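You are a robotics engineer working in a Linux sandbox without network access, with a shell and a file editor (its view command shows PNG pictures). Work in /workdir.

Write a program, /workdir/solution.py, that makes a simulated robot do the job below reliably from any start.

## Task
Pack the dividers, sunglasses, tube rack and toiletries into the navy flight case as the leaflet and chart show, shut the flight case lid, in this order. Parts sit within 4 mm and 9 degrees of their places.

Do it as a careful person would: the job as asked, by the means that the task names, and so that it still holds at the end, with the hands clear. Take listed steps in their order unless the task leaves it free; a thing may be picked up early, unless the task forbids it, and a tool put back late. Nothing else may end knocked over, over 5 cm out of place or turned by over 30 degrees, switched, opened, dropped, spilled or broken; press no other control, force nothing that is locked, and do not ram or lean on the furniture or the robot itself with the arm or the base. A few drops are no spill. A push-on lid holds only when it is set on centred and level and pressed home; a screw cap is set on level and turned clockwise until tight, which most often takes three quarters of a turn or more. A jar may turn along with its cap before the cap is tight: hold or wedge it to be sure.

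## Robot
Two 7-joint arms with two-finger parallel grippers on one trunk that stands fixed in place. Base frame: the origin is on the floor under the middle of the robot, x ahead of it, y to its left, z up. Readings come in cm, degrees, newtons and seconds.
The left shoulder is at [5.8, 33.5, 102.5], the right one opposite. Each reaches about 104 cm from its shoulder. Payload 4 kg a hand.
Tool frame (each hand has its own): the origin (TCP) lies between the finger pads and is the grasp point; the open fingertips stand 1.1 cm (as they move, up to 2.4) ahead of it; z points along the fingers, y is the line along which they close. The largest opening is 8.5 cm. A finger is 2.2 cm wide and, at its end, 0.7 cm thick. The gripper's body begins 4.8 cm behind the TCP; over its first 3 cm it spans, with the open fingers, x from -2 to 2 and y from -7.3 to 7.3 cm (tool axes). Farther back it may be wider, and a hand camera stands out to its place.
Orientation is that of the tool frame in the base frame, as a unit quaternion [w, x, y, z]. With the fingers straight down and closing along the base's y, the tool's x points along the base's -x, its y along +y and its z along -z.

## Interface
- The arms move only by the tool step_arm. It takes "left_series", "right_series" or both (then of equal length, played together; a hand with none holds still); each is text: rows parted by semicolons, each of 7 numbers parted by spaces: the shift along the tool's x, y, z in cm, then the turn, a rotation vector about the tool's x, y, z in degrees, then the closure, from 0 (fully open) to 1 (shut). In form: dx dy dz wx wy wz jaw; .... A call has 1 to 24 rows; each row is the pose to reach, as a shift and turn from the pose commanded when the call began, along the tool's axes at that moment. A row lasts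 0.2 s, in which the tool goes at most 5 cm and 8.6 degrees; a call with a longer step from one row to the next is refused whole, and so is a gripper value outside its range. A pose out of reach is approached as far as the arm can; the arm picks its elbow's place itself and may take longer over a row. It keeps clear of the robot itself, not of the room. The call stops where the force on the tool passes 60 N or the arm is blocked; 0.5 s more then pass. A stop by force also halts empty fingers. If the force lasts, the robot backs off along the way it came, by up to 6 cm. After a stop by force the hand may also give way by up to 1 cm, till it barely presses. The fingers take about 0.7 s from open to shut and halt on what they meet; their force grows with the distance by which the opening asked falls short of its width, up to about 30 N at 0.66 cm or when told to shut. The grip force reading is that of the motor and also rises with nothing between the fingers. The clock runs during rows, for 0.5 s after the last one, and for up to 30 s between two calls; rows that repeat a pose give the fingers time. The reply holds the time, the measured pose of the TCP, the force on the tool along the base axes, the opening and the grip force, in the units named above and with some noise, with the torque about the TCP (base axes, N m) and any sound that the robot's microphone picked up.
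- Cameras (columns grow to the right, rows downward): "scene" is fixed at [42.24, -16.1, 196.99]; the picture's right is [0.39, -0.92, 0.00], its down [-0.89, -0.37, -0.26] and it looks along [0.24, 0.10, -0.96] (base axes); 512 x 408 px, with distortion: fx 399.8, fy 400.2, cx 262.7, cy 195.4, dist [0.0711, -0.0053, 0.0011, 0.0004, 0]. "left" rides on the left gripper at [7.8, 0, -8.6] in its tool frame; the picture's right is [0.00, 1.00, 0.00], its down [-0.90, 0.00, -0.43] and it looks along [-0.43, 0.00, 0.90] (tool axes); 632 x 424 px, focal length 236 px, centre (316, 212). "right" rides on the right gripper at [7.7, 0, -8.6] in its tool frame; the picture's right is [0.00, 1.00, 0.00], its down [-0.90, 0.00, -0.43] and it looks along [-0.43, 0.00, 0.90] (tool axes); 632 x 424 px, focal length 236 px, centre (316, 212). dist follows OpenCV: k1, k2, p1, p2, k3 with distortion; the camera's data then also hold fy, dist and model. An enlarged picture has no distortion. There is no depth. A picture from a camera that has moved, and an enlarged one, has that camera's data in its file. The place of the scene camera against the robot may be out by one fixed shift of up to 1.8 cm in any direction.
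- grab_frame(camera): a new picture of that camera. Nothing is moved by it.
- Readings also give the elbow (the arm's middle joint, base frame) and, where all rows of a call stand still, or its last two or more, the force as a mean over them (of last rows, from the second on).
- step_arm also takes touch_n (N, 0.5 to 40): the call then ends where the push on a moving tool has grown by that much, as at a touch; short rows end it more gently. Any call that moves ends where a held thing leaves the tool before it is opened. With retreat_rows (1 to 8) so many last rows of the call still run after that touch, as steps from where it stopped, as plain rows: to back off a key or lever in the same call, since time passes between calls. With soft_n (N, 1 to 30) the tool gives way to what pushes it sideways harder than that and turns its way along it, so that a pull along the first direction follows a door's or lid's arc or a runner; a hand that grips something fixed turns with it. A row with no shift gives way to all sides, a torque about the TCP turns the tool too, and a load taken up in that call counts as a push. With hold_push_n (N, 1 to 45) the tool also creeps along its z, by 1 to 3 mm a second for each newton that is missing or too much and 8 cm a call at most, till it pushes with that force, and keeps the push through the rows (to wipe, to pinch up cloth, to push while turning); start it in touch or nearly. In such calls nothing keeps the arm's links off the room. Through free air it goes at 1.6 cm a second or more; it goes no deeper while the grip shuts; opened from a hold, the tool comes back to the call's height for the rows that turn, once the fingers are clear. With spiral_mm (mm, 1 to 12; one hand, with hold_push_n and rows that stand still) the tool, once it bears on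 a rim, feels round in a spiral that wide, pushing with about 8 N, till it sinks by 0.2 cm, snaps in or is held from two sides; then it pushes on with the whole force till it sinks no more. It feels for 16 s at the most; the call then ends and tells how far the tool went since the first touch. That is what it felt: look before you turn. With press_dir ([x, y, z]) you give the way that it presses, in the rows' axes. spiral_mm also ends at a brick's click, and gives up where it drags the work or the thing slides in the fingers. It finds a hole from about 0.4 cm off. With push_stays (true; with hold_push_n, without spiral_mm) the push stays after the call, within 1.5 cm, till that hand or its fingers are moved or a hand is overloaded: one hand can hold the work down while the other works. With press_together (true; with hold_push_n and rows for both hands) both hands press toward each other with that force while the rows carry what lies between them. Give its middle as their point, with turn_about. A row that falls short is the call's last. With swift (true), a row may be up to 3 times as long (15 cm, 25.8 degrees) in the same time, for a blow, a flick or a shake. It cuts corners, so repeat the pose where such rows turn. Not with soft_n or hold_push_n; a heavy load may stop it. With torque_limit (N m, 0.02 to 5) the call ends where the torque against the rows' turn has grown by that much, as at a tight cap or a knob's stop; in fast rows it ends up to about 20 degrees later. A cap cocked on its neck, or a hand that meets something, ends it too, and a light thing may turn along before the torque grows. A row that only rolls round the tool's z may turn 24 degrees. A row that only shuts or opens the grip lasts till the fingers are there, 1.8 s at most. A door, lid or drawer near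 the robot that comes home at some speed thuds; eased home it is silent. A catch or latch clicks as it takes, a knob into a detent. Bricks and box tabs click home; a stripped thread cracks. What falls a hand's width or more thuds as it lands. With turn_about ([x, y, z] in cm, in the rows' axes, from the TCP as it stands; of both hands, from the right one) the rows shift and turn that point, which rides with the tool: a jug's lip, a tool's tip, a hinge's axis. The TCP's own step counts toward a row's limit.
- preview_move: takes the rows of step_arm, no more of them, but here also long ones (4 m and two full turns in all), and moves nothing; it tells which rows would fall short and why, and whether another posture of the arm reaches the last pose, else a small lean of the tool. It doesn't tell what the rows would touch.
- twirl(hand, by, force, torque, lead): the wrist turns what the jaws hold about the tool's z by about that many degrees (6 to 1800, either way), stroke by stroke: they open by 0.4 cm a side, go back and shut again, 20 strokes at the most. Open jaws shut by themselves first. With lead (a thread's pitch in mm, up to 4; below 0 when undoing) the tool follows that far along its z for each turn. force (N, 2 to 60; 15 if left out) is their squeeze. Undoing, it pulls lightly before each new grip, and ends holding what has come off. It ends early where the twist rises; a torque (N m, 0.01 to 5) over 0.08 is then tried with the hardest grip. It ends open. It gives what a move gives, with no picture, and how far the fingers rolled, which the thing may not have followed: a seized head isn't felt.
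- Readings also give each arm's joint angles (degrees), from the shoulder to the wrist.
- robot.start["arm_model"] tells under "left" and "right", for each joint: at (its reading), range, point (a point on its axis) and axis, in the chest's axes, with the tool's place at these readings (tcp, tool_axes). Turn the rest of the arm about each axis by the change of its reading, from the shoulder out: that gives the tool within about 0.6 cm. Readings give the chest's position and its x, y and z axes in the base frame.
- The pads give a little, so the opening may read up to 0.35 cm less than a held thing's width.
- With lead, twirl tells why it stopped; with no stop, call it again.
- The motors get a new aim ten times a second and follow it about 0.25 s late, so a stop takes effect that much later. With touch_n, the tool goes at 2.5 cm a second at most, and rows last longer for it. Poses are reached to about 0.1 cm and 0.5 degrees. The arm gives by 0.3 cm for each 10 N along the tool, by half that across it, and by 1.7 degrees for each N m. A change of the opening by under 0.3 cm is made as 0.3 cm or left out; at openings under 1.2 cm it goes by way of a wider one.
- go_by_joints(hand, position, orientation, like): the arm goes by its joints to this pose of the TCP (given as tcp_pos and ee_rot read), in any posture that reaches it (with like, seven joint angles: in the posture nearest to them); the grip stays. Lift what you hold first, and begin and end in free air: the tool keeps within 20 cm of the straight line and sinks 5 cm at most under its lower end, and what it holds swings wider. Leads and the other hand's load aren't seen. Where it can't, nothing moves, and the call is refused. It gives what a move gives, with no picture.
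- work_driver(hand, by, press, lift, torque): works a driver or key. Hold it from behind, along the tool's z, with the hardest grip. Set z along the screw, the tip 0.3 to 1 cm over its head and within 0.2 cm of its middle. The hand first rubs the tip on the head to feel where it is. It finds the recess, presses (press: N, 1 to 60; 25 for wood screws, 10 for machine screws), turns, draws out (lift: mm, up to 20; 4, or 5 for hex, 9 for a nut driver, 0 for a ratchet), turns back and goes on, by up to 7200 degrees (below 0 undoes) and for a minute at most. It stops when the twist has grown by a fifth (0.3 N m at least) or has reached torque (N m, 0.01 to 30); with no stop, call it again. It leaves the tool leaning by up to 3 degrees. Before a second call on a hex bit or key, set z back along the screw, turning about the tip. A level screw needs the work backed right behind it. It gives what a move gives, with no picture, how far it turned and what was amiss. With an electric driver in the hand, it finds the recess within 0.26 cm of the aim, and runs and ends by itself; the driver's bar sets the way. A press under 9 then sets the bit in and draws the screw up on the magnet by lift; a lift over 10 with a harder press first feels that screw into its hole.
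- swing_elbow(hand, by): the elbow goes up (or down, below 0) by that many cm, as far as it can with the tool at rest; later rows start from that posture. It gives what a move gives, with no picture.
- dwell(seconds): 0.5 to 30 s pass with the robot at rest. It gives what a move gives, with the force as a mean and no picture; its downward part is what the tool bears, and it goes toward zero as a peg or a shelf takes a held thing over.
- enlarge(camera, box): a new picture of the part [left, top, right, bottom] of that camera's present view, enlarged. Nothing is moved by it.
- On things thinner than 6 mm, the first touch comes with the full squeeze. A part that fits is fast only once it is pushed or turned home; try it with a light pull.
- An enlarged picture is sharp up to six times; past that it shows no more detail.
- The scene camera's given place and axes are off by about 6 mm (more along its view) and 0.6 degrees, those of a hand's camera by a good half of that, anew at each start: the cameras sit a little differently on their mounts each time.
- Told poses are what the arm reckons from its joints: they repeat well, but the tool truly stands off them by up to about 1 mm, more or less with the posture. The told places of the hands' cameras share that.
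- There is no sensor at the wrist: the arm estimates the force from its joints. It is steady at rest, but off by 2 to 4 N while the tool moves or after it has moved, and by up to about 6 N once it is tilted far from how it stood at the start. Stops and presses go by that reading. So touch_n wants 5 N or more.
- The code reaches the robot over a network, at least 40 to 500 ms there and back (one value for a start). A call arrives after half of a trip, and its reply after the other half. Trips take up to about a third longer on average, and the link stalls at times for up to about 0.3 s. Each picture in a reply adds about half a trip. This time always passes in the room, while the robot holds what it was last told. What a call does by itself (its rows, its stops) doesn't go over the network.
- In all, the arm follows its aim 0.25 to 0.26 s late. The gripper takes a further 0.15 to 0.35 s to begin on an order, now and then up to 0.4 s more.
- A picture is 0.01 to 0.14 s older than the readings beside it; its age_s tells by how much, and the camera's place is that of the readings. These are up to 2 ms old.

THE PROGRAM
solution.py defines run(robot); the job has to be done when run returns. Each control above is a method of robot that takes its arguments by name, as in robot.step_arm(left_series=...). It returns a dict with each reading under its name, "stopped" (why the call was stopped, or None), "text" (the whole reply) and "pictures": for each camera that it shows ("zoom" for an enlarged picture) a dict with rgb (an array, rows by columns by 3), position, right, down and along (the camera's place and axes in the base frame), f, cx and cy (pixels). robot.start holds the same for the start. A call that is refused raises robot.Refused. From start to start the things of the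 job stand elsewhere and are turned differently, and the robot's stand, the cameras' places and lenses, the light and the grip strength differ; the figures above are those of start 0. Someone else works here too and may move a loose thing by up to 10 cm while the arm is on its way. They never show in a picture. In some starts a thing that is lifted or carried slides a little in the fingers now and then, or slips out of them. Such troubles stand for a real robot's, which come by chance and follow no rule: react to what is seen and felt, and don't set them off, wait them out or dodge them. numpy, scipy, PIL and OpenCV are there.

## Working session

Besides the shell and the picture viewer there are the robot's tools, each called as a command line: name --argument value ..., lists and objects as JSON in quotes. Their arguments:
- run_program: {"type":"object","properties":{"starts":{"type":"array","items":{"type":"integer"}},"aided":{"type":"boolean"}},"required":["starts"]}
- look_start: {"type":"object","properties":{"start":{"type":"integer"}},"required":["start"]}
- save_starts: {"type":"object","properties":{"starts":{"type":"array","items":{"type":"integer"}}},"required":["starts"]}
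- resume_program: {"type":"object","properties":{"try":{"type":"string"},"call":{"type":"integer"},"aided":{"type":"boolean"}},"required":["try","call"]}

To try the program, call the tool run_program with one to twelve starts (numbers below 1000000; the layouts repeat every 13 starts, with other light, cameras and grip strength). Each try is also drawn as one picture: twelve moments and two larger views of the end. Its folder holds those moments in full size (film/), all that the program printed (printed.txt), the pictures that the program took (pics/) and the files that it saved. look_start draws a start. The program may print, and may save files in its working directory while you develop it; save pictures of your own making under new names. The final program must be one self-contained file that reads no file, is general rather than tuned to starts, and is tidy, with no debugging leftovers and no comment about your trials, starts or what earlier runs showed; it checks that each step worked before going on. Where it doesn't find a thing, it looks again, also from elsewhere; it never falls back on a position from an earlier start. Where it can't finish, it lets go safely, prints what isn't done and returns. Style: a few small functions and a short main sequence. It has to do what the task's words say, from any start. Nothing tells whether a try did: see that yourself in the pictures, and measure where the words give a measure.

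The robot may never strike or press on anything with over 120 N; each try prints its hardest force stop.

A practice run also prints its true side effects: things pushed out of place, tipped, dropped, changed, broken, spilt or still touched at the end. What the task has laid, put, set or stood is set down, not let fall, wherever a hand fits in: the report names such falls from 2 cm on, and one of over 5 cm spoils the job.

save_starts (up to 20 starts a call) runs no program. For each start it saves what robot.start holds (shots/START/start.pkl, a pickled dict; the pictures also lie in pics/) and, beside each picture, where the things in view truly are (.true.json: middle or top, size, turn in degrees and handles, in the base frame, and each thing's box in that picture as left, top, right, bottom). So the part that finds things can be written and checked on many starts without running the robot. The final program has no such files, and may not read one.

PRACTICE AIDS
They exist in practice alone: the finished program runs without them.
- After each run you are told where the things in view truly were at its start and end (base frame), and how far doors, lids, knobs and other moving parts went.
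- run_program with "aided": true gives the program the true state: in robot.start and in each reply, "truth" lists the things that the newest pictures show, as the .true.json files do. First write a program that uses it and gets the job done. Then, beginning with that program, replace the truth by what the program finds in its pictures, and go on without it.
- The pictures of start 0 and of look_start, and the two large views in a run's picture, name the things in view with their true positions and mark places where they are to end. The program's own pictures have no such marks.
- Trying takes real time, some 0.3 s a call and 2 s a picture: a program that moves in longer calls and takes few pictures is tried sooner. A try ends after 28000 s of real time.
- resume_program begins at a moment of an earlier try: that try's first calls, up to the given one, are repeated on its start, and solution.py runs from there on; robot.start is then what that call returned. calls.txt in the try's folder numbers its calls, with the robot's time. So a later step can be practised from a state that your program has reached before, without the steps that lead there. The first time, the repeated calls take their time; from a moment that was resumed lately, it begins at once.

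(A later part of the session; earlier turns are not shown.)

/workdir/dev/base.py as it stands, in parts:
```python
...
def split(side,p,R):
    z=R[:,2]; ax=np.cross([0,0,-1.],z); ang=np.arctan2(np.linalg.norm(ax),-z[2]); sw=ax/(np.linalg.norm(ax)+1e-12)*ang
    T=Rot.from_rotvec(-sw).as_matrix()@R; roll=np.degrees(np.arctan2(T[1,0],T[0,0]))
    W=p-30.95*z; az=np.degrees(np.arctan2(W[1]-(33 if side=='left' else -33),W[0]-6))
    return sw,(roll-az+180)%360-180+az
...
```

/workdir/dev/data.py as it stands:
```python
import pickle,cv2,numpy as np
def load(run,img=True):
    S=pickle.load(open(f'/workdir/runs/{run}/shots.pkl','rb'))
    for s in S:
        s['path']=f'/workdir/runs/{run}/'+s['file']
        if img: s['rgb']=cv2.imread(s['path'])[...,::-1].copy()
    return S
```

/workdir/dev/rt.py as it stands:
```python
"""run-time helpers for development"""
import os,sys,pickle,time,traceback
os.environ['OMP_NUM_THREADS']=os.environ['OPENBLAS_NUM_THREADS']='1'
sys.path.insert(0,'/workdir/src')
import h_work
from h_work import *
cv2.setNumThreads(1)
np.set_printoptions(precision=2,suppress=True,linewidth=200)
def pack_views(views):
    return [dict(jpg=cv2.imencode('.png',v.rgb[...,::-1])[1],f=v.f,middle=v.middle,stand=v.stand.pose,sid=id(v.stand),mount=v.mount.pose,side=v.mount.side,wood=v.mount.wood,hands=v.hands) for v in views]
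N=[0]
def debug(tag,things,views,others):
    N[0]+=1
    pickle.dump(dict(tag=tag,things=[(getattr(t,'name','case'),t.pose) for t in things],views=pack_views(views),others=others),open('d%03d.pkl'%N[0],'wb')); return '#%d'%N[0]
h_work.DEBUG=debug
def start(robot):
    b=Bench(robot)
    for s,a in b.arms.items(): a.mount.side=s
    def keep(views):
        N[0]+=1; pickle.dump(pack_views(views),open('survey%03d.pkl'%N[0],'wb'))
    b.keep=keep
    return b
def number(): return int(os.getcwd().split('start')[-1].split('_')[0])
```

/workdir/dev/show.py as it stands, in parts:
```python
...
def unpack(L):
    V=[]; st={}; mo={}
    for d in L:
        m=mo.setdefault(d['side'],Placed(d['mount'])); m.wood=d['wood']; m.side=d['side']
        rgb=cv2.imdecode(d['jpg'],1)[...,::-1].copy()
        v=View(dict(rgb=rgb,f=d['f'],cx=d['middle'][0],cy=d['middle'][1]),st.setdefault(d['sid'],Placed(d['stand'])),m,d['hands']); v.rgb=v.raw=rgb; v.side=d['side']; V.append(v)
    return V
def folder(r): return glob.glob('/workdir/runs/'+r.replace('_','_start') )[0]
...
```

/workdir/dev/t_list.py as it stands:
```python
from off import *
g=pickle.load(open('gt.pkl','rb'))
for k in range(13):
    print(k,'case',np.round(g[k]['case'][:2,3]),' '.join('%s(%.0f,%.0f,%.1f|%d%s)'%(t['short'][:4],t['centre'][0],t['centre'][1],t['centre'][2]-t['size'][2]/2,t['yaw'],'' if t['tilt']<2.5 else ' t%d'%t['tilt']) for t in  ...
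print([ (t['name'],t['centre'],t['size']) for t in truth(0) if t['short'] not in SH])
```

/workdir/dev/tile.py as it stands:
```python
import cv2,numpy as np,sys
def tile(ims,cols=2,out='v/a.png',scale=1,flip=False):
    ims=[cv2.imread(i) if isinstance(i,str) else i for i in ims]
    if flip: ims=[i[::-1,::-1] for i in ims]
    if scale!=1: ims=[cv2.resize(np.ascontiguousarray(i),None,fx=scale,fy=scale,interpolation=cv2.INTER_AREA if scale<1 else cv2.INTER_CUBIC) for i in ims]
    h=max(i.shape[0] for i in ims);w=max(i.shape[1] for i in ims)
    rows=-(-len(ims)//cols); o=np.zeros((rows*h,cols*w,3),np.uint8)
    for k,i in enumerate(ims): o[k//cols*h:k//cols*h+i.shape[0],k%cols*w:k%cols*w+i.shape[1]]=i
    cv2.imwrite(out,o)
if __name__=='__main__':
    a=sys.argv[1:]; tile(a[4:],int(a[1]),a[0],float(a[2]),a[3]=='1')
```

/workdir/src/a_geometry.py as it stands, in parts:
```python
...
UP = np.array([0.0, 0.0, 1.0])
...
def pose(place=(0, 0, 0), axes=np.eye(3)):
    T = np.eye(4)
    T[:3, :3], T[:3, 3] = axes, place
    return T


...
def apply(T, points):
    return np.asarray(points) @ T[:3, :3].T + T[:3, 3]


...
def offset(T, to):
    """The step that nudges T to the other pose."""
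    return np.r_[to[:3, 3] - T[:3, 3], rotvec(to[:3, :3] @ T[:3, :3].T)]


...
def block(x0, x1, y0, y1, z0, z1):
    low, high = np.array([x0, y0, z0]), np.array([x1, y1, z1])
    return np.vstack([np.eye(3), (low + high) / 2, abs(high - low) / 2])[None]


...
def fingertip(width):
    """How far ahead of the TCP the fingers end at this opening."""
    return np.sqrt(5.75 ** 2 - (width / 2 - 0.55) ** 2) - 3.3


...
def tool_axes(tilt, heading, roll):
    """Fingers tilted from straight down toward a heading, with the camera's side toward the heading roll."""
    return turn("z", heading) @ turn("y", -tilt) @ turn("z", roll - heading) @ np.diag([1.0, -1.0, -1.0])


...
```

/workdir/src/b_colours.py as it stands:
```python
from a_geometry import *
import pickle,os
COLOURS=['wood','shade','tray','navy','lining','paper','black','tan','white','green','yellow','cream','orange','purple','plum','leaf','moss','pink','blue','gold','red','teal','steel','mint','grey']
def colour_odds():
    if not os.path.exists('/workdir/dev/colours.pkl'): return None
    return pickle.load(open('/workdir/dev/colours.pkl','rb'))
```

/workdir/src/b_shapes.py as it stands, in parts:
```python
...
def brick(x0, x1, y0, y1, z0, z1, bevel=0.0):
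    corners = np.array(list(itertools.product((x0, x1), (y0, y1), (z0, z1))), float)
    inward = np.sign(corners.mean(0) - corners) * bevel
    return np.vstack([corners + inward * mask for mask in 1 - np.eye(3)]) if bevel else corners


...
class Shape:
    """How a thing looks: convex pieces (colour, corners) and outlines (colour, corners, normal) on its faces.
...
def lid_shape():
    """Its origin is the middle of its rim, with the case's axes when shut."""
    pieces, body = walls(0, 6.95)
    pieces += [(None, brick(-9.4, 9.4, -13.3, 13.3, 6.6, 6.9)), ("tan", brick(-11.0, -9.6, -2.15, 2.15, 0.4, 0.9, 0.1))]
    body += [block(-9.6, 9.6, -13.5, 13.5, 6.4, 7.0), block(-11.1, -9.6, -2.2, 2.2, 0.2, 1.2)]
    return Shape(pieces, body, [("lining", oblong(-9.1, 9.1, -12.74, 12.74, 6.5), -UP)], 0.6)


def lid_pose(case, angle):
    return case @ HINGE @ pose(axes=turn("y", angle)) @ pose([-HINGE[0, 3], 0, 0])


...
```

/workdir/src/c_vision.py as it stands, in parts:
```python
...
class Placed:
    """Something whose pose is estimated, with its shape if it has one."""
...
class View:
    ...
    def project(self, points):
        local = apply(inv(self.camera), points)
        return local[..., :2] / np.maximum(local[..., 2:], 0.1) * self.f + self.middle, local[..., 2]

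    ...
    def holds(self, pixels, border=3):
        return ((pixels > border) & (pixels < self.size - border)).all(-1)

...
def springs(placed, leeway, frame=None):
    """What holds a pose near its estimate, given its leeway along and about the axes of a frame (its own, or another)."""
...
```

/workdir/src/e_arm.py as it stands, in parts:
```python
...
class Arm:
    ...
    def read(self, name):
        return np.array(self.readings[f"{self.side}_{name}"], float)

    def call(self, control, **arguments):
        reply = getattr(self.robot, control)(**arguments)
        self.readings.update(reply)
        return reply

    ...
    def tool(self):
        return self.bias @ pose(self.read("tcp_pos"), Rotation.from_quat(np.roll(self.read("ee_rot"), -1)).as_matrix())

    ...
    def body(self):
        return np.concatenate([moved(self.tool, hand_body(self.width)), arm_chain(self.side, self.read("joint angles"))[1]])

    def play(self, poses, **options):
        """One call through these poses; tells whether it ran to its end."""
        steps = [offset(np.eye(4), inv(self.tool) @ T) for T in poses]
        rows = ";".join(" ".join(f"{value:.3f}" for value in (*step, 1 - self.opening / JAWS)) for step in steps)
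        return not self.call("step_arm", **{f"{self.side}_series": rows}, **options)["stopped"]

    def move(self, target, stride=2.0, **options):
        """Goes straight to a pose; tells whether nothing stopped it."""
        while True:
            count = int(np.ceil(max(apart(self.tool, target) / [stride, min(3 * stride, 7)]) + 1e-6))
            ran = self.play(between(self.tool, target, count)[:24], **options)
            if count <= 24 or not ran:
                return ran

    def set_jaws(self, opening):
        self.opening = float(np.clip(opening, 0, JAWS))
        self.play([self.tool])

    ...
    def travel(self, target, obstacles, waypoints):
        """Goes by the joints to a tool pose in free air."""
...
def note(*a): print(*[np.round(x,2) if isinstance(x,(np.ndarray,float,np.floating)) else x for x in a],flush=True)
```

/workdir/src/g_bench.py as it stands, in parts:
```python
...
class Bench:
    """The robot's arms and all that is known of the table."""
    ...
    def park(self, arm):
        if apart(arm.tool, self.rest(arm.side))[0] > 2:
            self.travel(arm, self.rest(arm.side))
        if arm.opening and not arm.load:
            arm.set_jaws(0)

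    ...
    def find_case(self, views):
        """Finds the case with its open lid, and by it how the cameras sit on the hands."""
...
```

View /workdir/start0/pics/000_scene.png

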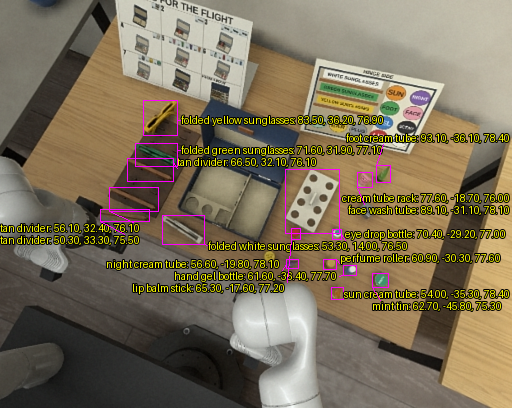

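```bash
cd /workdir/dev; export OMP_NUM_THREADS=1 OPENBLAS_NUM_THREADS=1; python t_list.py; cat viz.py; cat ../runs/012_start2/printed_full.txt | cut -c1-170 | tail -60
```

```text
0 case [68.  5.] divi(56,32,74.6|-92) divi(50,33,74.0|104) divi(66,32,74.6|-92) eye(70,-29,74.0|-74) face(89,-31,74.0|69) foot(93,-36,74.1|-179) gel(62,-36,74.0|165) gree(72,32,74.6|-92) lip(65,-18,74.0|-99) mint(63,-46,74.0|-16) nigh(57,-20,74.0|118) perf(61,-30,74.0|24) rack(78,-19,74.0|-95) sun(54,-35,74.1|4) whit(53,14,74.0|-99) yell(84,36,74.4|163 t7)
1 case [68. 15.] divi(57,47,74.6|-96) divi(62,46,74.6|-96) divi(67,46,74.6|-96) eye(76,-36,74.0|-83) face(66,-27,74.0|156) foot(88,-9,74.1|21) gel(60,-18,74.0|128) gree(52,25,74.0|-63) lip(80,-25,74.0|-101) mint(54,8,74.0|1) nigh(75,-20,74.0|-128) perf(68,-18,74.0|-15) rack(75,-7,74.0|-92) sun(81,-16,74.1|100) whit(77,36,74.4|16 t8) yell(88,46,72.5|81 t90)
2 case [73. 15.] divi(60,41,74.6|-90) divi(66,41,74.6|-90) divi(56,44,74.0|-94) eye(59,21,74.0|159) face(66,-20,74.0|16) foot(91,-10,74.1|43) gel(85,-25,74.0|52) gree(76,41,74.6|-90) lip(58,-3,74.0|-30) mint(59,-10,74.0|-33) nigh(71,-36,74.0|1) perf(65,-4,74.0|-162) rack(78,-7,74.0|-90) sun(75,-25,74.1|-78) whit(72,45,74.6|-95) yell(90,39,74.4|132 t7)
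3 case [68. -0.] divi(49,23,74.0|-90) divi(60,30,74.6|-92) divi(65,30,74.6|-92) ear(54,-12,74.0|60) eye(54,-26,74.0|72) face(52,-35,74.0|-19) foot(79,-37,74.1|-23) gel(63,-36,74.0|-175) gree(70,29,74.6|-92) lip(79,-29,74.0|-60) mint(75,-18,74.0|-32) nigh(58,-39,74.0|80) perf(66,-30,74.0|74) rack(95,-3,74.0|51) sun(60,-30,74.1|112) whit(75,29,74.6|-92) yell(85,26,73.2|-86 t120)
4 case [68. 10.] divi(51,27,74.4|-103 t8) divi(91,37,74.0|99) divi(65,35,74.6|-87) eye(78,-30,74.0|123) face(70,-34,74.0|1) foot(55,-8,74.1|-91) gel(53,5,74.0|-69) gree(70,35,74.6|-87) lip(63,-42,74.0|-1) mint(57,-32,74.0|-101) nigh(74,-21,74.0|-9) perf(57,-16,74.0|90) rack(74,-11,74.0|-84) sun(50,-33,74.1|61) whit(76,35,74.6|-87) yell(87,31,72.5|-80 t90)
5 case [68.  5.] divi(57,31,74.6|-88) divi(64,30,74.6|-90) divi(50,40,74.0|-99) eye(86,-29,74.0|6) face(64,-33,74.0|-46) foot(78,-26,74.1|-14) gel(76,-31,74.0|-149) gree(70,46,74.0|-22) lip(76,-40,74.0|-82) mint(60,-25,74.0|-179) nigh(68,-39,74.0|100) perf(90,-17,74.0|-55) rack(73,-17,74.0|-90) sun(56,-14,74.1|12) whit(77,31,74.6|-88) yell(84,35,74.6|89)
6 case [68.  5.] divi(54,11,74.0|-85) divi(53,44,74.0|51) divi(66,33,74.6|-98) eye(90,-45,74.0|61) face(82,-38,74.0|-58) foot(84,-18,74.1|-77) gel(70,-41,74.0|-85) gree(73,32,74.6|-98) lip(66,-35,74.0|-36) mint(57,-22,74.0|-131) nigh(52,-4,74.0|58) perf(71,-28,74.0|115) rack(71,-18,74.0|-90) sun(61,-35,74.1|51) whit(76,32,74.6|-98) yell(86,36,74.4|-59 t4)
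7 case [68.  5.] divi(52,38,74.5|59 t7) divi(71,23,74.0|-180) divi(66,35,74.6|-87) eye(55,-26,74.0|-110) face(84,-25,74.0|16) foot(70,-35,74.1|133) gel(61,-27,74.0|-23) gree(71,35,74.6|-87) lip(75,-37,74.0|18) mint(55,-17,74.0|61) nigh(68,-27,74.0|162) perf(59,-33,74.0|83) rack(71,-16,74.0|-87) sun(68,-46,74.1|-135) whit(76,36,74.6|-87) yell(88,41,72.9|59 t93)
8 case [68. -0.] divi(54,28,74.6|-91) divi(59,28,74.6|-91) divi(58,17,74.0|3) eye(54,-6,74.0|-117) face(72,-52,74.0|85) foot(87,-31,74.1|-78) gel(52,-16,74.0|-25) gree(69,28,74.6|-91) lip(64,-49,74.0|114) mint(57,-28,74.0|-98) nigh(70,-44,74.0|-61) perf(86,-38,74.0|157) rack(74,-21,74.0|-92) sun(62,-42,74.1|-147) whit(87,25,74.0|-111) yell(76,34,74.6|-92)
9 case [68.  5.] divi(55,32,74.6|-90) divi(60,40,74.6|90) divi(51,28,74.0|-93) eye(53,-42,74.0|-69) face(74,-35,74.0|122) foot(69,-35,74.1|107) gel(84,-39,74.0|-4) gree(73,42,74.3|133 t4) lip(90,-17,74.0|0) mint(54,-24,74.0|-105) nigh(70,-29,74.0|82) perf(65,-41,74.0|-2) rack(72,-18,74.0|99) sun(54,-14,74.1|126) whit(76,27,74.6|-83) yell(89,26,74.0|-95)
10 case [68. -0.] divi(52,30,74.6|61 t8) divi(60,27,74.6|-90) divi(55,9,74.0|90) ear(57,-39,74.0|125) eye(59,-27,74.0|-164) face(85,-40,74.0|-136) foot(66,-49,74.1|-140) gel(86,-47,74.0|-166) gree(70,24,74.6|95) lip(94,-9,74.0|0) mint(75,-37,74.0|-5) nigh(56,-32,74.0|52) perf(72,-50,74.0|46) rack(74,-25,74.0|-90) sun(68,-42,74.1|26) whit(72,41,74.0|-12) yell(90,22,74.0|55)
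11 case [68. 10.] divi(56,41,74.6|-91) divi(51,42,74.0|96) divi(66,41,74.6|-91) eye(66,-28,74.0|104) face(55,-20,74.0|-133) foot(77,-34,74.1|-63) gel(64,-13,74.0|171) gree(72,43,74.6|-97) lip(72,-29,74.0|137) mint(53,-9,74.0|78) nigh(71,-35,74.0|-83) perf(66,-23,74.0|28) rack(82,-13,74.0|92) sun(84,-25,74.1|52) whit(77,41,74.6|-91) yell(82,41,74.6|-91)
12 case [68. -5.] divi(55,20,74.6|-79) divi(60,21,74.6|-79) divi(66,19,74.6|101) eye(64,-45,74.0|175) face(92,-18,74.0|-57) foot(77,-52,74.1|-153) gel(50,-38,74.0|-3) gree(73,19,74.6|-77) lip(65,-39,74.0|40) mint(77,-42,74.0|-55) nigh(53,-27,74.0|179) perf(59,-29,74.0|-167) rack(73,-29,74.0|-88) sun(63,-51,74.1|60) whit(76,24,74.6|-79) yell(88,28,72.9|61 t93)
[]
import cv2,numpy as np,itertools,pickle,sys,time
from tile import tile
from data import load
np.set_printoptions(precision=2,suppress=True,linewidth=170)
from scipy.spatial.transform import Rotation as Rot
def rot_of(q): return Rot.from_quat([q[1],q[2],q[3],q[0]]).as_matrix()
def proj(s,X):
    d=np.asarray(X,float)-s['position']; z=np.maximum(d@s['along'],.2)
    return np.stack([s['cx']+s['f']*(d@s['right'])/z,s['cy']+s['f']*(d@s['down'])/z],-1)
def outline(im,pr,body,col=(0,0,255)):
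    for b in body:
        if b[4,1]==0: a=np.arange(24)*np.pi/12; P=np.array([(b[4,0]*np.cos(t),b[4,0]*np.sin(t),z*b[4,2]) for t in a for z in(1,-1)])
        else: P=np.array(list(itertools.product((1,-1),repeat=3)))*b[4]
        h=cv2.convexHull(((pr(P@b[:3]+b[3])-.5)*16).astype(np.int32)); cv2.polylines(im,[h],True,col,1,cv2.LINE_AA,4)
  down True [ 0.14 -0.09  0.13 -0.41 -0.25  0.18] [-0.7  0.2  3.2]
  confirm 0.67 107.07 [-0.08  0.14 -0.03 -0.06  0.67 -0.1 ] #49
  rests [-11.49 -50.06  -0.63   0.75   0.38 134.92]
yellow sunglasses left grip [ 0.   -0.02  3.8 ] 2.05 t24 h-65 r41 cost 3.51 opening 5.5
  confirm 0.76 125.92 [ 0.03 -0.04 -0.01 -0.09 -0.22  0.09] #50
  gripped 2.32 of 2.05 32.5 [ 0.3 -1.3 -0.8]
  askew [ 1.57 23.81]
  measure [ 0.64 92.1 ] hold [-0.05 -1.49 -0.42 23.81 -0.28 -3.35] stand [ 0. -0.  0.] #51
  put t25 h-63 r41 packing False
  measure [ 0.62 90.67] hold [ 0.   -0.01  0.    0.16  0.01  0.08] stand [ 0. -0.  0.] #52
  measure [ 0.65 84.8 ] hold [-0.   -0.   -0.01  0.    0.12 -0.08] stand [ 0.  0. -0.] #53
  miss [ 0.01 -0.03  0.11 -0.18 -0.11 -0.02]
  down True [ 0.01 -0.07  0.13 -0.51 -0.04  0.02] [-0.5  0.2  3.7]
  confirm 0.68 105.57 [-0.11  0.05 -0.04 -0.01  0.63 -0.26] #54
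  rests [-11.52 -50.15  -0.64   0.72   0.3  134.75]
yellow sunglasses left grip [ 0.   -0.02  3.8 ] 2.05 t24 h-65 r41 cost 3.53 opening 5.5
  confirm 0.76 124.89 [-0.02 -0.02  0.06 -0.08 -0.17  0.05] #55
  gripped 2.32 of 2.05 32.9 [ 1.2 -0.2  0.2]
  askew [ 1.64 24.04]
  measure [ 0.64 90.24] hold [-0.1  -1.49 -0.31 23.71 -0.52 -3.49] stand [-0.  0. -0.] #56
  put t25 h-63 r41 packing False
  measure [ 0.62 90.02] hold [-0.   -0.01  0.01  0.15 -0.02  0.06] stand [-0.  0. -0.] #57
  measure [ 0.64 84.61] hold [ 0.   -0.   -0.   -0.01  0.12 -0.09] stand [ 0.  0. -0.] #58
  miss [ 0.05  0.12  0.06  0.21  0.12 -0.35]
  measure [ 0.65 85.74] hold [-0.   -0.   -0.   -0.01  0.03  0.01] stand [0. 0. 0.] #59
  miss [-0.12 -0.11 -0.02 -0.38 -0.01 -0.07]
  measure [ 0.65 85.1 ] hold [-0.    0.   -0.   -0.04  0.04  0.  ] stand [ 0.  0. -0.] #60
  miss [-0.    0.08  0.09 -0.04  0.44 -0.03]
  down True [-0.01 -0.04  0.1  -0.32  0.42 -0.03] [-0.2  0.5  2.7]
  confirm 0.69 107.26 [-0.13  0.07 -0.06 -0.05  0.54 -0.36] #61
  rests [-11.54 -50.12  -0.66   0.59   0.31 134.65]
yellow sunglasses left grip [ 0.   -0.02  3.8 ] 2.05 t25 h-65 r41 cost 3.5 opening 5.5
  confirm 0.76 124.08 [ 0.   -0.01  0.06 -0.18 -0.04  0.  ] #62
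  gripped 2.36 of 2.05 33.2 [-0.2 -0.3  0.1]
  askew [ 1.55 23.91]
  measure [ 0.61 95.94] hold [-0.18 -1.49 -0.45 23.66 -0.28 -4.21] stand [ 0. -0.  0.] #63
  put t25 h-63 r40 packing False
  measure [ 0.61 95.91] hold [ 0.01 -0.   -0.    0.03  0.08  0.03] stand [-0.  0. -0.] #64
  measure [ 0.63 90.09] hold [-0.01 -0.   -0.    0.05  0.14 -0.1 ] stand [ 0.  0. -0.] #65
  miss [ 0.03 -0.02 -0.04  0.03  0.06 -0.27]
  down True [ 0.02 -0.03  0.11 -0.02  0.27  0.05] [0.  0.4 3.5]
  confirm 0.69 102.94 [-0.02  0.03 -0.04 -0.22  0.46 -0.15] #66
  rests [-11.43 -50.17  -0.64   0.42   0.48 134.87]
yellow sunglasses left grip [ 0.   -0.02  3.8 ] 2.05 t25 h-65 r41 cost 3.5 opening 5.5
  confirm 0.75 125.92 [-0.02 -0.02  0.02  0.13  0.01  0.17] #67
  gripped 2.32 of 2.05 32.7 [-0.3 -1.4 -0.2]
  askew [ 1.66 24.12]
  measure [ 0.62 93.66] hold [-0.14 -1.46 -0.35 23.22 -0.54 -3.72] stand [ 0. -0.  0.] #68
  put t24 h-63 r41 packing False
  measure [ 0.61 90.13] hold [-0.   -0.01 -0.    0.11  0.06  0.  ] stand [ 0. -0.  0.] #69
  measure [ 0.63 87.4 ] hold [-0.01 -0.    0.   -0.01  0.14 -0.08] stand [0. 0. 0.] #70
  miss [-0.07  0.02 -0.01  0.15  0.18 -0.14]
  measure [ 0.63 87.4 ] hold [ 0.    0.   -0.   -0.03  0.05 -0.  ] stand [ 0. -0.  0.] #71
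  miss [-0.07  0.01 -0.02  0.14  0.23 -0.17]
  measure [ 0.65 86.58] hold [-0.    0.    0.   -0.02 -0.03  0.  ] stand [ 0. -0.  0.] #72
  miss [ 0.11  0.03 -0.03 -0.21 -0.07  0.28]
  down True [ 0.04 -0.1   0.1  -0.64 -0.04  0.12] [-1.2 -0.1  1.9]
  confirm 0.67 104.47 [-0.15  0.08 -0.07 -0.21  0.55  0.39] #73
  rests [-11.56 -50.11  -0.67   0.53   0.51 135.4 ]
time 519.42 78.04 599.0
```

```bash
cd /workdir; python - <<'E'
import json,glob
seen=set()
for f in glob.glob('shots/0/pics/*.true.json'):
    d=json.load(open(f))
    print(f,[k for k in d])
    for t in d['things']:
        if t['name'] not in seen: seen.add(t['name'])
print(seen)
E
grep -il "lid" runs/012_start0/* 2>/dev/null | head; cat dev/tile.py; tail -5 runs/012_start0/calls.txt | cut -c1-200
```

```text
shots/0/pics/000_scene.true.json ['time_s', 'things']
shots/0/pics/000_right.true.json ['time_s', 'things']
shots/0/pics/000_left.true.json ['time_s', 'things']
{'lip balm stick', 'night cream tube', 'tan divider', 'foot cream tube', 'eye drop bottle', 'cream tube rack', 'face wash tube', 'folded yellow sunglasses', 'perfume roller', 'mint tin', 'folded green sunglasses', 'sun cream tube', 'hand gel bottle', 'folded white sunglasses'}
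runs/012_start0/d002.pkl
runs/012_start0/d008.pkl
runs/012_start0/d009.pkl
runs/012_start0/d010.pkl
runs/012_start0/d012.pkl
runs/012_start0/d013.pkl
runs/012_start0/d014.pkl
runs/012_start0/d015.pkl
runs/012_start0/d016.pkl
runs/012_start0/d019.pkl
import cv2,numpy as np,sys
def tile(ims,cols=2,out='v/a.png',scale=1,flip=False):
    ims=[cv2.imread(i) if isinstance(i,str) else i for i in ims]
    if flip: ims=[i[::-1,::-1] for i in ims]
    if scale!=1: ims=[cv2.resize(np.ascontiguousarray(i),None,fx=scale,fy=scale,interpolation=cv2.INTER_AREA if scale<1 else cv2.INTER_CUBIC) for i in ims]
    h=max(i.shape[0] for i in ims);w=max(i.shape[1] for i in ims)
    rows=-(-len(ims)//cols); o=np.zeros((rows*h,cols*w,3),np.uint8)
    for k,i in enumerate(ims): o[k//cols*h:k//cols*h+i.shape[0],k%cols*w:k%cols*w+i.shape[1]]=i
    cv2.imwrite(out,o)
if __name__=='__main__':
    a=sys.argv[1:]; tile(a[4:],int(a[1]),a[0],float(a[2]),a[3]=='1')
416 614.5 s go_by_joints
417 617.0 s go_by_joints
418 619.1 s go_by_joints
419 620.5 s step_arm
420 622.5 s step_arm
```

```bash
cd /workdir/dev; export OMP_NUM_THREADS=1 OPENBLAS_NUM_THREADS=1; cat > t_tab.py <<'E'
from show import *
V=unpack(pickle.load(open(folder('012_0')+'/survey001.pkl','rb')))
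case=pose((68,5,74)); lid=lid_pose(case,100); P=apply(lid,[-10.3,0,.65]); ims=[]
for v in V:
    q,z=v.project(P)
    if z>0 and v.holds(q,30): ims.append((v.f/z,v,q,z))
ims.sort(key=lambda a:-a[0]); out=[]
for s,v,q,z in ims[:4]:
    h=int(7*s); im=cv2.getRectSubPix(v.raw[...,::-1].copy(),(2*h,2*h),tuple(map(float,q))); out.append(cv2.resize(np.clip(im*1.4,0,255).astype(np.uint8),(400,400),interpolation=cv2.INTER_CUBIC))
cv2.imwrite('/workdir/v/a.png',np.hstack(out))
E
python t_tab.py
```

```text
(no output)
```

View /workdir/v/a.png

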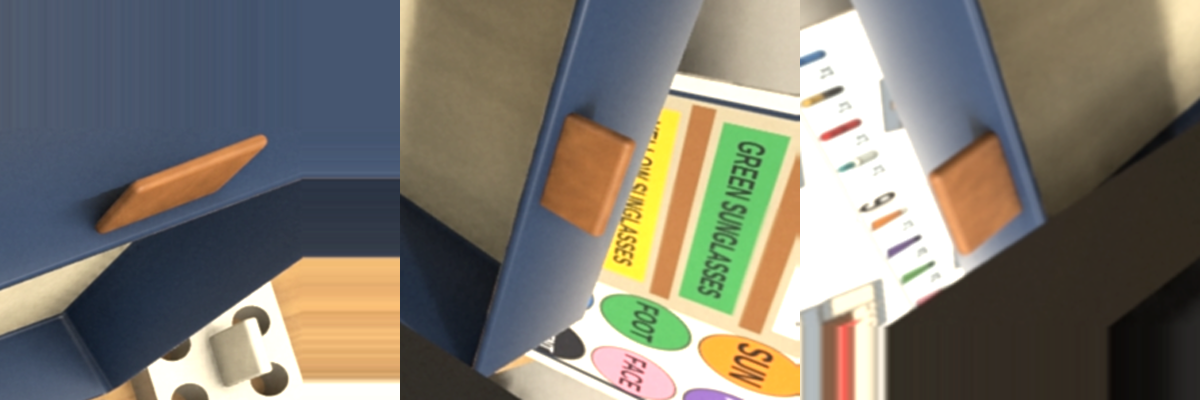

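```bash
cd /workdir/dev; export OMP_NUM_THREADS=1 OPENBLAS_NUM_THREADS=1; cat > t_tab.py <<'E'
from show import *
import g_bench
from scipy.optimize import minimize
class R: start={}
for run in ('012_0','012_5','012_9'):
    V=unpack(pickle.load(open(folder(run)+'/survey001.pkl','rb')))
    b=g_bench.Bench(R)
    for v in V: b.arms[v.side].mount=v.mount
    b.find_case(V)
    best=[]
    for L in (1.4,1.8,2.0,2.2,2.4,2.6):
      for w in (2.0,2.15,2.3):
       for th in (.4,.5,.6):
        t=Placed(b.lid.pose,Shape([('tan',brick(-9.6-L,-9.6,-w,w,.65-th/2,.65+th/2,.1))],[block(-11,-9.6,-2,2,.4,.9)],step=.1))
        s=fit([t],V,springs(t,[.1,.3,.6,.01,.01,.01]),(.5,.3,.2,.1,.06,.06),b.lid.body[:5])[t]
        best.append((s[0],L,w,th,(inv(b.lid.pose)@t.pose)[:3,3].round(2),s[1]))
    best.sort(key=lambda a:-a[0]); print(run,*best[:3],sep='\n')
E
python t_tab.py
```

```text
case 0.62 [68.05  5.01 73.84] [0.27, 0.28, 0.28]
012_0
(np.float64(0.778528980925402), 1.8, 2.15, 0.5, array([0.03, 0.08, 0.08]), np.float64(41.833084412271575))
(np.float64(0.7107466276249349), 1.8, 2.0, 0.5, array([ 0.02, -0.04,  0.07]), np.float64(40.14288170956886))
(np.float64(0.706668826787019), 1.8, 2.15, 0.6, array([0.03, 0.03, 0.12]), np.float64(42.535584412271575))
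case 0.64 [68.06  4.91 73.99] [0.43, 0.43, 0.43]
012_5
(np.float64(0.8106506585361571), 1.8, 2.15, 0.5, array([0.07, 0.01, 0.14]), np.float64(30.64558441227158))
(np.float64(0.7276509916100589), 1.8, 2.0, 0.6, array([0.06, 0.01, 0.12]), np.float64(34.04558441227157))
(np.float64(0.7252486032671592), 1.8, 2.15, 0.6, array([0.09, 0.05, 0.15]), np.float64(31.045584412271577))
case 0.59 [68.05  5.   73.9 ] [0.36, 0.36, 0.36]
012_9
(np.float64(0.731222278448305), 1.8, 2.15, 0.5, array([0.08, 0.07, 0.17]), np.float64(30.16274169979696))
(np.float64(0.6840629323961116), 1.8, 2.15, 0.6, array([0.11, 0.06, 0.18]), np.float64(30.39607503313029))
(np.float64(0.6445244240433801), 1.8, 2.0, 0.6, array([ 0.1 , -0.01,  0.17]), np.float64(29.84558441227157))
```

```bash
cd /workdir; sed -i 's/("tan", brick(-11.0, -9.6, -2.15, 2.15, 0.4, 0.9, 0.1))/("tan", brick(-11.35, -9.6, -2.15, 2.15, 0.5, 1.0, 0.1))/; s/block(-11.1, -9.6, -2.2, 2.2, 0.2, 1.2)/block(-11.35, -9.6, -2.15, 2.15, 0.5, 1.0)/' src/b_shapes.py; cp solution.py dev/drv_pack.py; cat > solution.py <<'E'
import sys; sys.path.insert(0,'/workdir/dev')
from rt import *
def extra(arm): return [l for l in arm.readings['text'].split('\n') if ': ' not in l[:26] or 'ound' in l[:26]]
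def run(robot):
    b=start(robot); k=number()%13
    b.case.pose=pose((68,{0:5,1:15,5:5}[k],74)); b.lid.pose=lid_pose(b.case.pose,100)
    b.walls=np.concatenate([block(0,150,-99,99,0,74),block(88,150,-99,99,0,100)])
    b.park(b.arms['right']); arm=b.arms['left']
    def at(angle):
        tilt=np.interp(angle,[0,100],[55,38])
        return pose(apply(lid_pose(b.case.pose,angle),(-11.0,0,.75)),tool_axes(tilt,0,0))@pose((0.5-fingertip(4.3))*UP)
    arm.set_jaws(6.0)
    b.travel(arm,at(100)@pose(-6*UP)); arm.move(at(100),.5,touch_n=8); arm.set_jaws(0)
    note('grip',arm.read('width'),arm.read('gripper_force'),arm.read('wrist_force'))
    end={0:0,1:60,5:25}[k]; a=100
    while a>end:
        n=max(a-(12.5 if a>25 else 5),end)
        ran=arm.play([at(x) for x in np.linspace(a,n,7)[1:]]+[at(n)]*3); a=n
        note(a,ran,arm.read('width'),arm.read('wrist_force'),arm.read('moment'),offset(at(a),arm.tool),extra(arm))
    arm.call('grab_frame',camera='right')
    arm.set_jaws(6); note(extra(arm)); arm.move(arm.tool@pose(-6*UP)); note(extra(arm)); arm.call('dwell',seconds=5); note(extra(arm))
    arm.call('grab_frame',camera='right')
E
```

```text
(no output)
```

run_program --starts '[0,1,5]'

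```text
start 0: the program ran to its end; ended at 62 s after 26 calls; force stops 0; side effects: none; picture: runs/013_start0/film.png
truly, at the start (base frame, cm): tan divider middle [56.1, 32.4, 76.1], turned -92.0 degrees; tan divider middle [50.3, 33.3, 75.5], turned 104.0 degrees; tan divider middle [66.5, 32.1, 76.1], turned -92.0 degrees; folded white sunglasses middle [53.3, 14.0, 76.5], turned -99.0 degrees; folded green sunglasses middle [71.6, 31.9, 77.1], turned -92.0 degrees; folded yellow sunglasses middle [83.5, 36.2, 76.9], turned 163.0 degrees; cream tube rack middle [77.6, -18.7, 76.0], turned -95.0 degrees; sun cream tube middle [54.0, -35.3, 78.4], turned 4.0 degrees; night cream tube middle [56.6, -19.8, 78.1], turned 118.0 degrees; foot cream tube middle [93.1, -36.1, 78.4], turned -179.0 degrees; face wash tube middle [89.1, -31.1, 78.1], turned 69.0 degrees; hand gel bottle middle [61.6, -36.4, 77.7], turned 165.0 degrees; perfume roller middle [60.9, -30.3, 77.6], turned 24.0 degrees; lip balm stick middle [65.3, -17.6, 77.2], turned -99.0 degrees; eye drop bottle middle [70.4, -29.2, 77.0], turned -74.0 degrees; mint tin middle [62.7, -45.8, 75.3], turned -16.0 degrees
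truly, at the end (base frame, cm): tan divider middle [56.1, 32.4, 76.1], turned -92.0 degrees; tan divider middle [50.3, 33.3, 75.5], turned 104.0 degrees; tan divider middle [66.5, 32.1, 76.1], turned -92.0 degrees; folded white sunglasses middle [53.3, 14.0, 76.5], turned -99.0 degrees; folded green sunglasses middle [71.6, 31.9, 77.1], turned -92.0 degrees; folded yellow sunglasses middle [83.5, 36.2, 76.9], turned 163.0 degrees; cream tube rack middle [77.6, -18.7, 76.0], turned -95.0 degrees; sun cream tube middle [54.0, -35.3, 78.4], turned 4.0 degrees; night cream tube middle [56.6, -19.8, 78.1], turned 118.0 degrees; foot cream tube middle [93.1, -36.1, 78.4], turned -179.0 degrees; face wash tube middle [89.1, -31.1, 78.1], turned 69.0 degrees; hand gel bottle middle [61.6, -36.4, 77.7], turned 165.0 degrees; perfume roller middle [60.9, -30.3, 77.6], turned 24.0 degrees; lip balm stick middle [65.3, -17.6, 77.2], turned -99.0 degrees; eye drop bottle middle [70.4, -29.2, 77.0], turned -74.0 degrees; mint tin middle [62.7, -45.8, 75.3], turned -16.0 degrees
grip 4.4 29.5 [-0.7  1.7  0.3]
87.5 True 4.4 [0.5 3.4 0.6] [-0.26 -0.06 -0.38] [ 0.07  0.12  0.05 -0.11  0.14 -0.04] ["left joints allow a turn about the tool's z of: [240.0, -180.0]"]
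75.0 True 4.4 [ 1.   4.5 -1. ] [ 0.   -0.32  0.32] [-0.05  0.09  0.01  0.02 -0.06  0.25] ["left joints allow a turn about the tool's z of: [250.0, -190.0]"]
62.5 True 4.4 [-0.1  5.7  0.9] [-0.06 -0.13  0.23] [ 0.05  0.1   0.01 -0.15 -0.14  0.06] ["left joints allow a turn about the tool's z of: [260.0, -190.0]"]
50.0 True 4.4 [-2.   6.9  0.9] [-0.28 -0.27  0.04] [-0.04  0.03 -0.05  0.23  0.34  0.35] ["left joints allow a turn about the tool's z of: [280.0, -70.0]"]
37.5 True 4.4 [0.1 5.3 0.4] [-0.18 -0.09  0.66] [-0.04  0.   -0.1   0.1  -0.15  0.05] ["left joints allow a turn about the tool's z of: [300.0, -50.0]"]
25.0 True 4.4 [-1.8  6.9  0.4] [ 0.04 -0.01  0.14] [ 0.03 -0.1   0.02 -0.21 -0.28 -0.1 ] ["left joints allow a turn about the tool's z of: [360.0, -40.0]"]
20.0 True 4.4 [ 1.9  2.7 -1.4] [-0.11  0.19  0.58] [ 0.02 -0.1  -0.05  0.15  0.42 -0.31] ["left joints allow a turn about the tool's z of: [360.0, -30.0]"]
15.0 True 4.4 [ 3.1  1.3 -3.3] [-0.36 -0.22 -0.48] [ 0.04 -0.14  0.03 -0.05 -0.01 -0.15] ["left joints allow a turn about the tool's z of: [360.0, -70.0]"]
10.0 True 4.4 [ 2.5  1.6 -3. ] [-0.27 -0.21 -0.32] [ 0.04 -0.13  0.04 -0.1  -0.19 -0.05] ["left joints allow a turn about the tool's z of: [360.0, -60.0]"]
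5.0 True 4.4 [ 1.5  0.1 -2.7] [ 0.2  -0.24  0.13] [-0.08 -0.02 -0.04 -0.15  0.05 -0.21] ["left joints allow a turn about the tool's z of: [360.0, -60.0]"]
0.0 True 4.4 [-1.1 -1.5  4.2] [ 0.16 -0.17  0.33] [-0.07  0.01  0.42 -0.35 -0.44 -0.31] ["left joints allow a turn about the tool's z of: [360.0, -60.0]"]
["left joints allow a turn about the tool's z of: [360.0, -60.0]"]
["left joints allow a turn about the tool's z of: [360.0, -40.0]"]
[]

start 1: the program ran to its end; ended at 50 s after 19 calls; force stops 0; side effects: none; picture: runs/013_start1/film.png
truly, at the start (base frame, cm): tan divider middle [56.9, 46.7, 76.1], turned -96.0 degrees; tan divider middle [62.0, 46.1, 76.1], turned -96.0 degrees; tan divider middle [67.2, 45.6, 76.1], turned -96.0 degrees; folded white sunglasses middle [77.2, 35.7, 76.9], turned 16.0 degrees; folded green sunglasses middle [52.2, 25.2, 76.5], turned -63.0 degrees; folded yellow sunglasses middle [88.2, 46.5, 75.0], turned 81.0 degrees; cream tube rack middle [74.7, -7.0, 76.0], turned -92.0 degrees; sun cream tube middle [81.4, -15.9, 78.4], turned 100.0 degrees; night cream tube middle [75.2, -20.4, 78.1], turned -128.0 degrees; foot cream tube middle [87.8, -9.4, 78.4], turned 21.0 degrees; face wash tube middle [65.8, -27.4, 78.1], turned 156.0 degrees; hand gel bottle middle [60.3, -18.2, 77.7], turned 128.0 degrees; perfume roller middle [67.7, -18.1, 77.6], turned -15.0 degrees; lip balm stick middle [80.1, -25.3, 77.2], turned -101.0 degrees; eye drop bottle middle [76.5, -35.8, 77.0], turned -83.0 degrees; mint tin middle [53.5, 7.6, 75.3], turned 1.0 degrees
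truly, at the end (base frame, cm): tan divider middle [56.9, 46.7, 76.1], turned -96.0 degrees; tan divider middle [62.0, 46.1, 76.1], turned -96.0 degrees; tan divider middle [67.2, 45.6, 76.1], turned -96.0 degrees; folded white sunglasses middle [77.2, 35.7, 76.9], turned 16.0 degrees; folded green sunglasses middle [52.2, 25.2, 76.5], turned -63.0 degrees; folded yellow sunglasses middle [88.2, 46.5, 75.0], turned 81.0 degrees; cream tube rack middle [74.7, -7.0, 76.0], turned -92.0 degrees; sun cream tube middle [81.4, -15.9, 78.4], turned 100.0 degrees; night cream tube middle [75.2, -20.4, 78.1], turned -128.0 degrees; foot cream tube middle [87.8, -9.4, 78.4], turned 21.0 degrees; face wash tube middle [65.8, -27.4, 78.1], turned 156.0 degrees; hand gel bottle middle [60.3, -18.2, 77.7], turned 128.0 degrees; perfume roller middle [67.7, -18.1, 77.6], turned -15.0 degrees; lip balm stick middle [80.1, -25.3, 77.2], turned -101.0 degrees; eye drop bottle middle [76.5, -35.8, 77.0], turned -83.0 degrees; mint tin middle [53.5, 7.6, 75.3], turned 1.0 degrees
grip 4.39 25.7 [ 3.   0.1 -1.1]
87.5 True 4.39 [ 2.6 -0.8 -2.7] [-0.29 -0.07  0.01] [ 0.05 -0.03  0.03 -0.18  0.35 -0.19] ["left joints allow a turn about the tool's z of: [240.0, -200.0]"]
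75.0 True 4.39 [ 5.2 -0.2 -0.7] [-0.34  0.24 -0.5 ] [-0.04 -0.04  0.01 -0.15 -0.06  0.07] ["left joints allow a turn about the tool's z of: [250.0, -210.0]"]
62.5 True 4.39 [ 2.1 -2.4  1.2] [0.05 0.04 0.44] [-0.09 -0.03 -0.01  0.11 -0.29  0.04] ["left joints allow a turn about the tool's z of: [260.0, -210.0]"]
60 True 4.39 [ 4.3 -2.7  1.1] [-0.3   0.26 -0.34] [ 0.02  0.    0.03  0.15  0.13 -0.06] ["left joints allow a turn about the tool's z of: [260.0, -210.0]"]
["left joints allow a turn about the tool's z of: [260.0, -210.0]"]
["left joints allow a turn about the tool's z of: [260.0, -210.0]"]
[]

start 5: the program ran to its end; ended at 50 s after 21 calls; force stops 0; side effects: none; picture: runs/013_start5/film.png
truly, at the start (base frame, cm): tan divider middle [56.6, 30.6, 76.1], turned -88.0 degrees; tan divider middle [64.2, 29.9, 76.1], turned -90.0 degrees; tan divider middle [49.8, 40.2, 75.5], turned -99.0 degrees; folded white sunglasses middle [77.3, 31.2, 77.1], turned -88.0 degrees; folded green sunglasses middle [70.0, 45.9, 76.5], turned -22.0 degrees; folded yellow sunglasses middle [84.0, 35.3, 77.1], turned 89.0 degrees; cream tube rack middle [73.0, -17.2, 76.0], turned -90.0 degrees; sun cream tube middle [56.2, -14.4, 78.4], turned 12.0 degrees; night cream tube middle [68.5, -39.3, 78.1], turned 100.0 degrees; foot cream tube middle [77.5, -25.5, 78.4], turned -14.0 degrees; face wash tube middle [63.6, -32.6, 78.1], turned -46.0 degrees; hand gel bottle middle [76.5, -30.8, 77.7], turned -149.0 degrees; perfume roller middle [90.0, -17.2, 77.6], turned -55.0 degrees; lip balm stick middle [76.2, -39.9, 77.2], turned -82.0 degrees; eye drop bottle middle [86.3, -28.9, 77.0], turned 6.0 degrees; mint tin middle [59.8, -25.2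, 75.3], turned -179.0 degrees
truly, at the end (base frame, cm): tan divider middle [56.6, 30.6, 76.1], turned -88.0 degrees; tan divider middle [64.2, 29.9, 76.1], turned -90.0 degrees; tan divider middle [49.8, 40.2, 75.5], turned -99.0 degrees; folded white sunglasses middle [77.3, 31.2, 77.1], turned -88.0 degrees; folded green sunglasses middle [70.0, 45.9, 76.5], turned -22.0 degrees; folded yellow sunglasses middle [84.0, 35.3, 77.1], turned 89.0 degrees; cream tube rack middle [73.0, -17.2, 76.0], turned -90.0 degrees; sun cream tube middle [56.2, -14.4, 78.4], turned 12.0 degrees; night cream tube middle [68.5, -39.3, 78.1], turned 100.0 degrees; foot cream tube middle [77.5, -25.5, 78.4], turned -14.0 degrees; face wash tube middle [63.6, -32.6, 78.1], turned -46.0 degrees; hand gel bottle middle [76.5, -30.8, 77.7], turned -149.0 degrees; perfume roller middle [90.0, -17.2, 77.6], turned -55.0 degrees; lip balm stick middle [76.2, -39.9, 77.2], turned -82.0 degrees; eye drop bottle middle [86.3, -28.9, 77.0], turned 6.0 degrees; mint tin middle [59.8, -25.2, 75.3], turned -179.0 degrees
grip 4.39 37.0 [ 2.  -0.7 -0.2]
87.5 True 4.39 [ 3.  -2.3  1. ] [ 0.32  0.14 -0.24] [ 0.04  0.02 -0.01 -0.04  0.14  0.11] ["left joints allow a turn about the tool's z of: [240.0, -180.0]"]
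75.0 True 4.39 [ 2.8 -1.  -0.1] [ 0.1  -0.1   0.12] [-0.01  0.02 -0.02  0.04 -0.2  -0.11] ["left joints allow a turn about the tool's z of: [250.0, -190.0]"]
62.5 True 4.39 [ 3.4 -2.7  0.5] [0.11 0.3  0.19] [ 0.05 -0.01  0.    0.11 -0.04  0.04] ["left joints allow a turn about the tool's z of: [260.0, -190.0]"]
50.0 True 4.39 [ 3.4  1.  -0.3] [-0.24  0.36 -0.52] [-0.01  0.06  0.01 -0.06  0.34 -0.15] ["left joints allow a turn about the tool's z of: [280.0, -70.0]"]
37.5 True 4.39 [3.3 2.9 0.9] [0.12 0.26 0.15] [-0.02  0.09  0.    0.05 -0.04 -0.1 ] ["left joints allow a turn about the tool's z of: [300.0, -50.0]"]
25.0 True 4.39 [1.4 5.3 1.3] [-0.17  0.13 -0.05] [ 0.02  0.03  0.09 -0.1  -0.28 -0.05] ["left joints allow a turn about the tool's z of: [360.0, -40.0]"]
["left joints allow a turn about the tool's z of: [360.0, -40.0]"]
["left joints allow a turn about the tool's z of: [320.0, -40.0]"]
[]
```

```bash
cd /workdir; for s in 0 1 5; do ls runs/013_start$s/pics/*.png | tail -2; done; python dev/tile.py v/a.png 3 0.7 1 $(for s in 0 1 5; do ls runs/013_start$s/pics/*.png | tail -2 | head -1; done) $(for s in 0 1 5; do ls runs/013_start$s/pics/*.png | tail -1; done)
```

```text
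runs/013_start0/pics/030_right.png
runs/013_start0/pics/035_right.png
runs/013_start1/pics/021_right.png
runs/013_start1/pics/026_right.png
runs/013_start5/pics/023_right.png
runs/013_start5/pics/029_right.png
```

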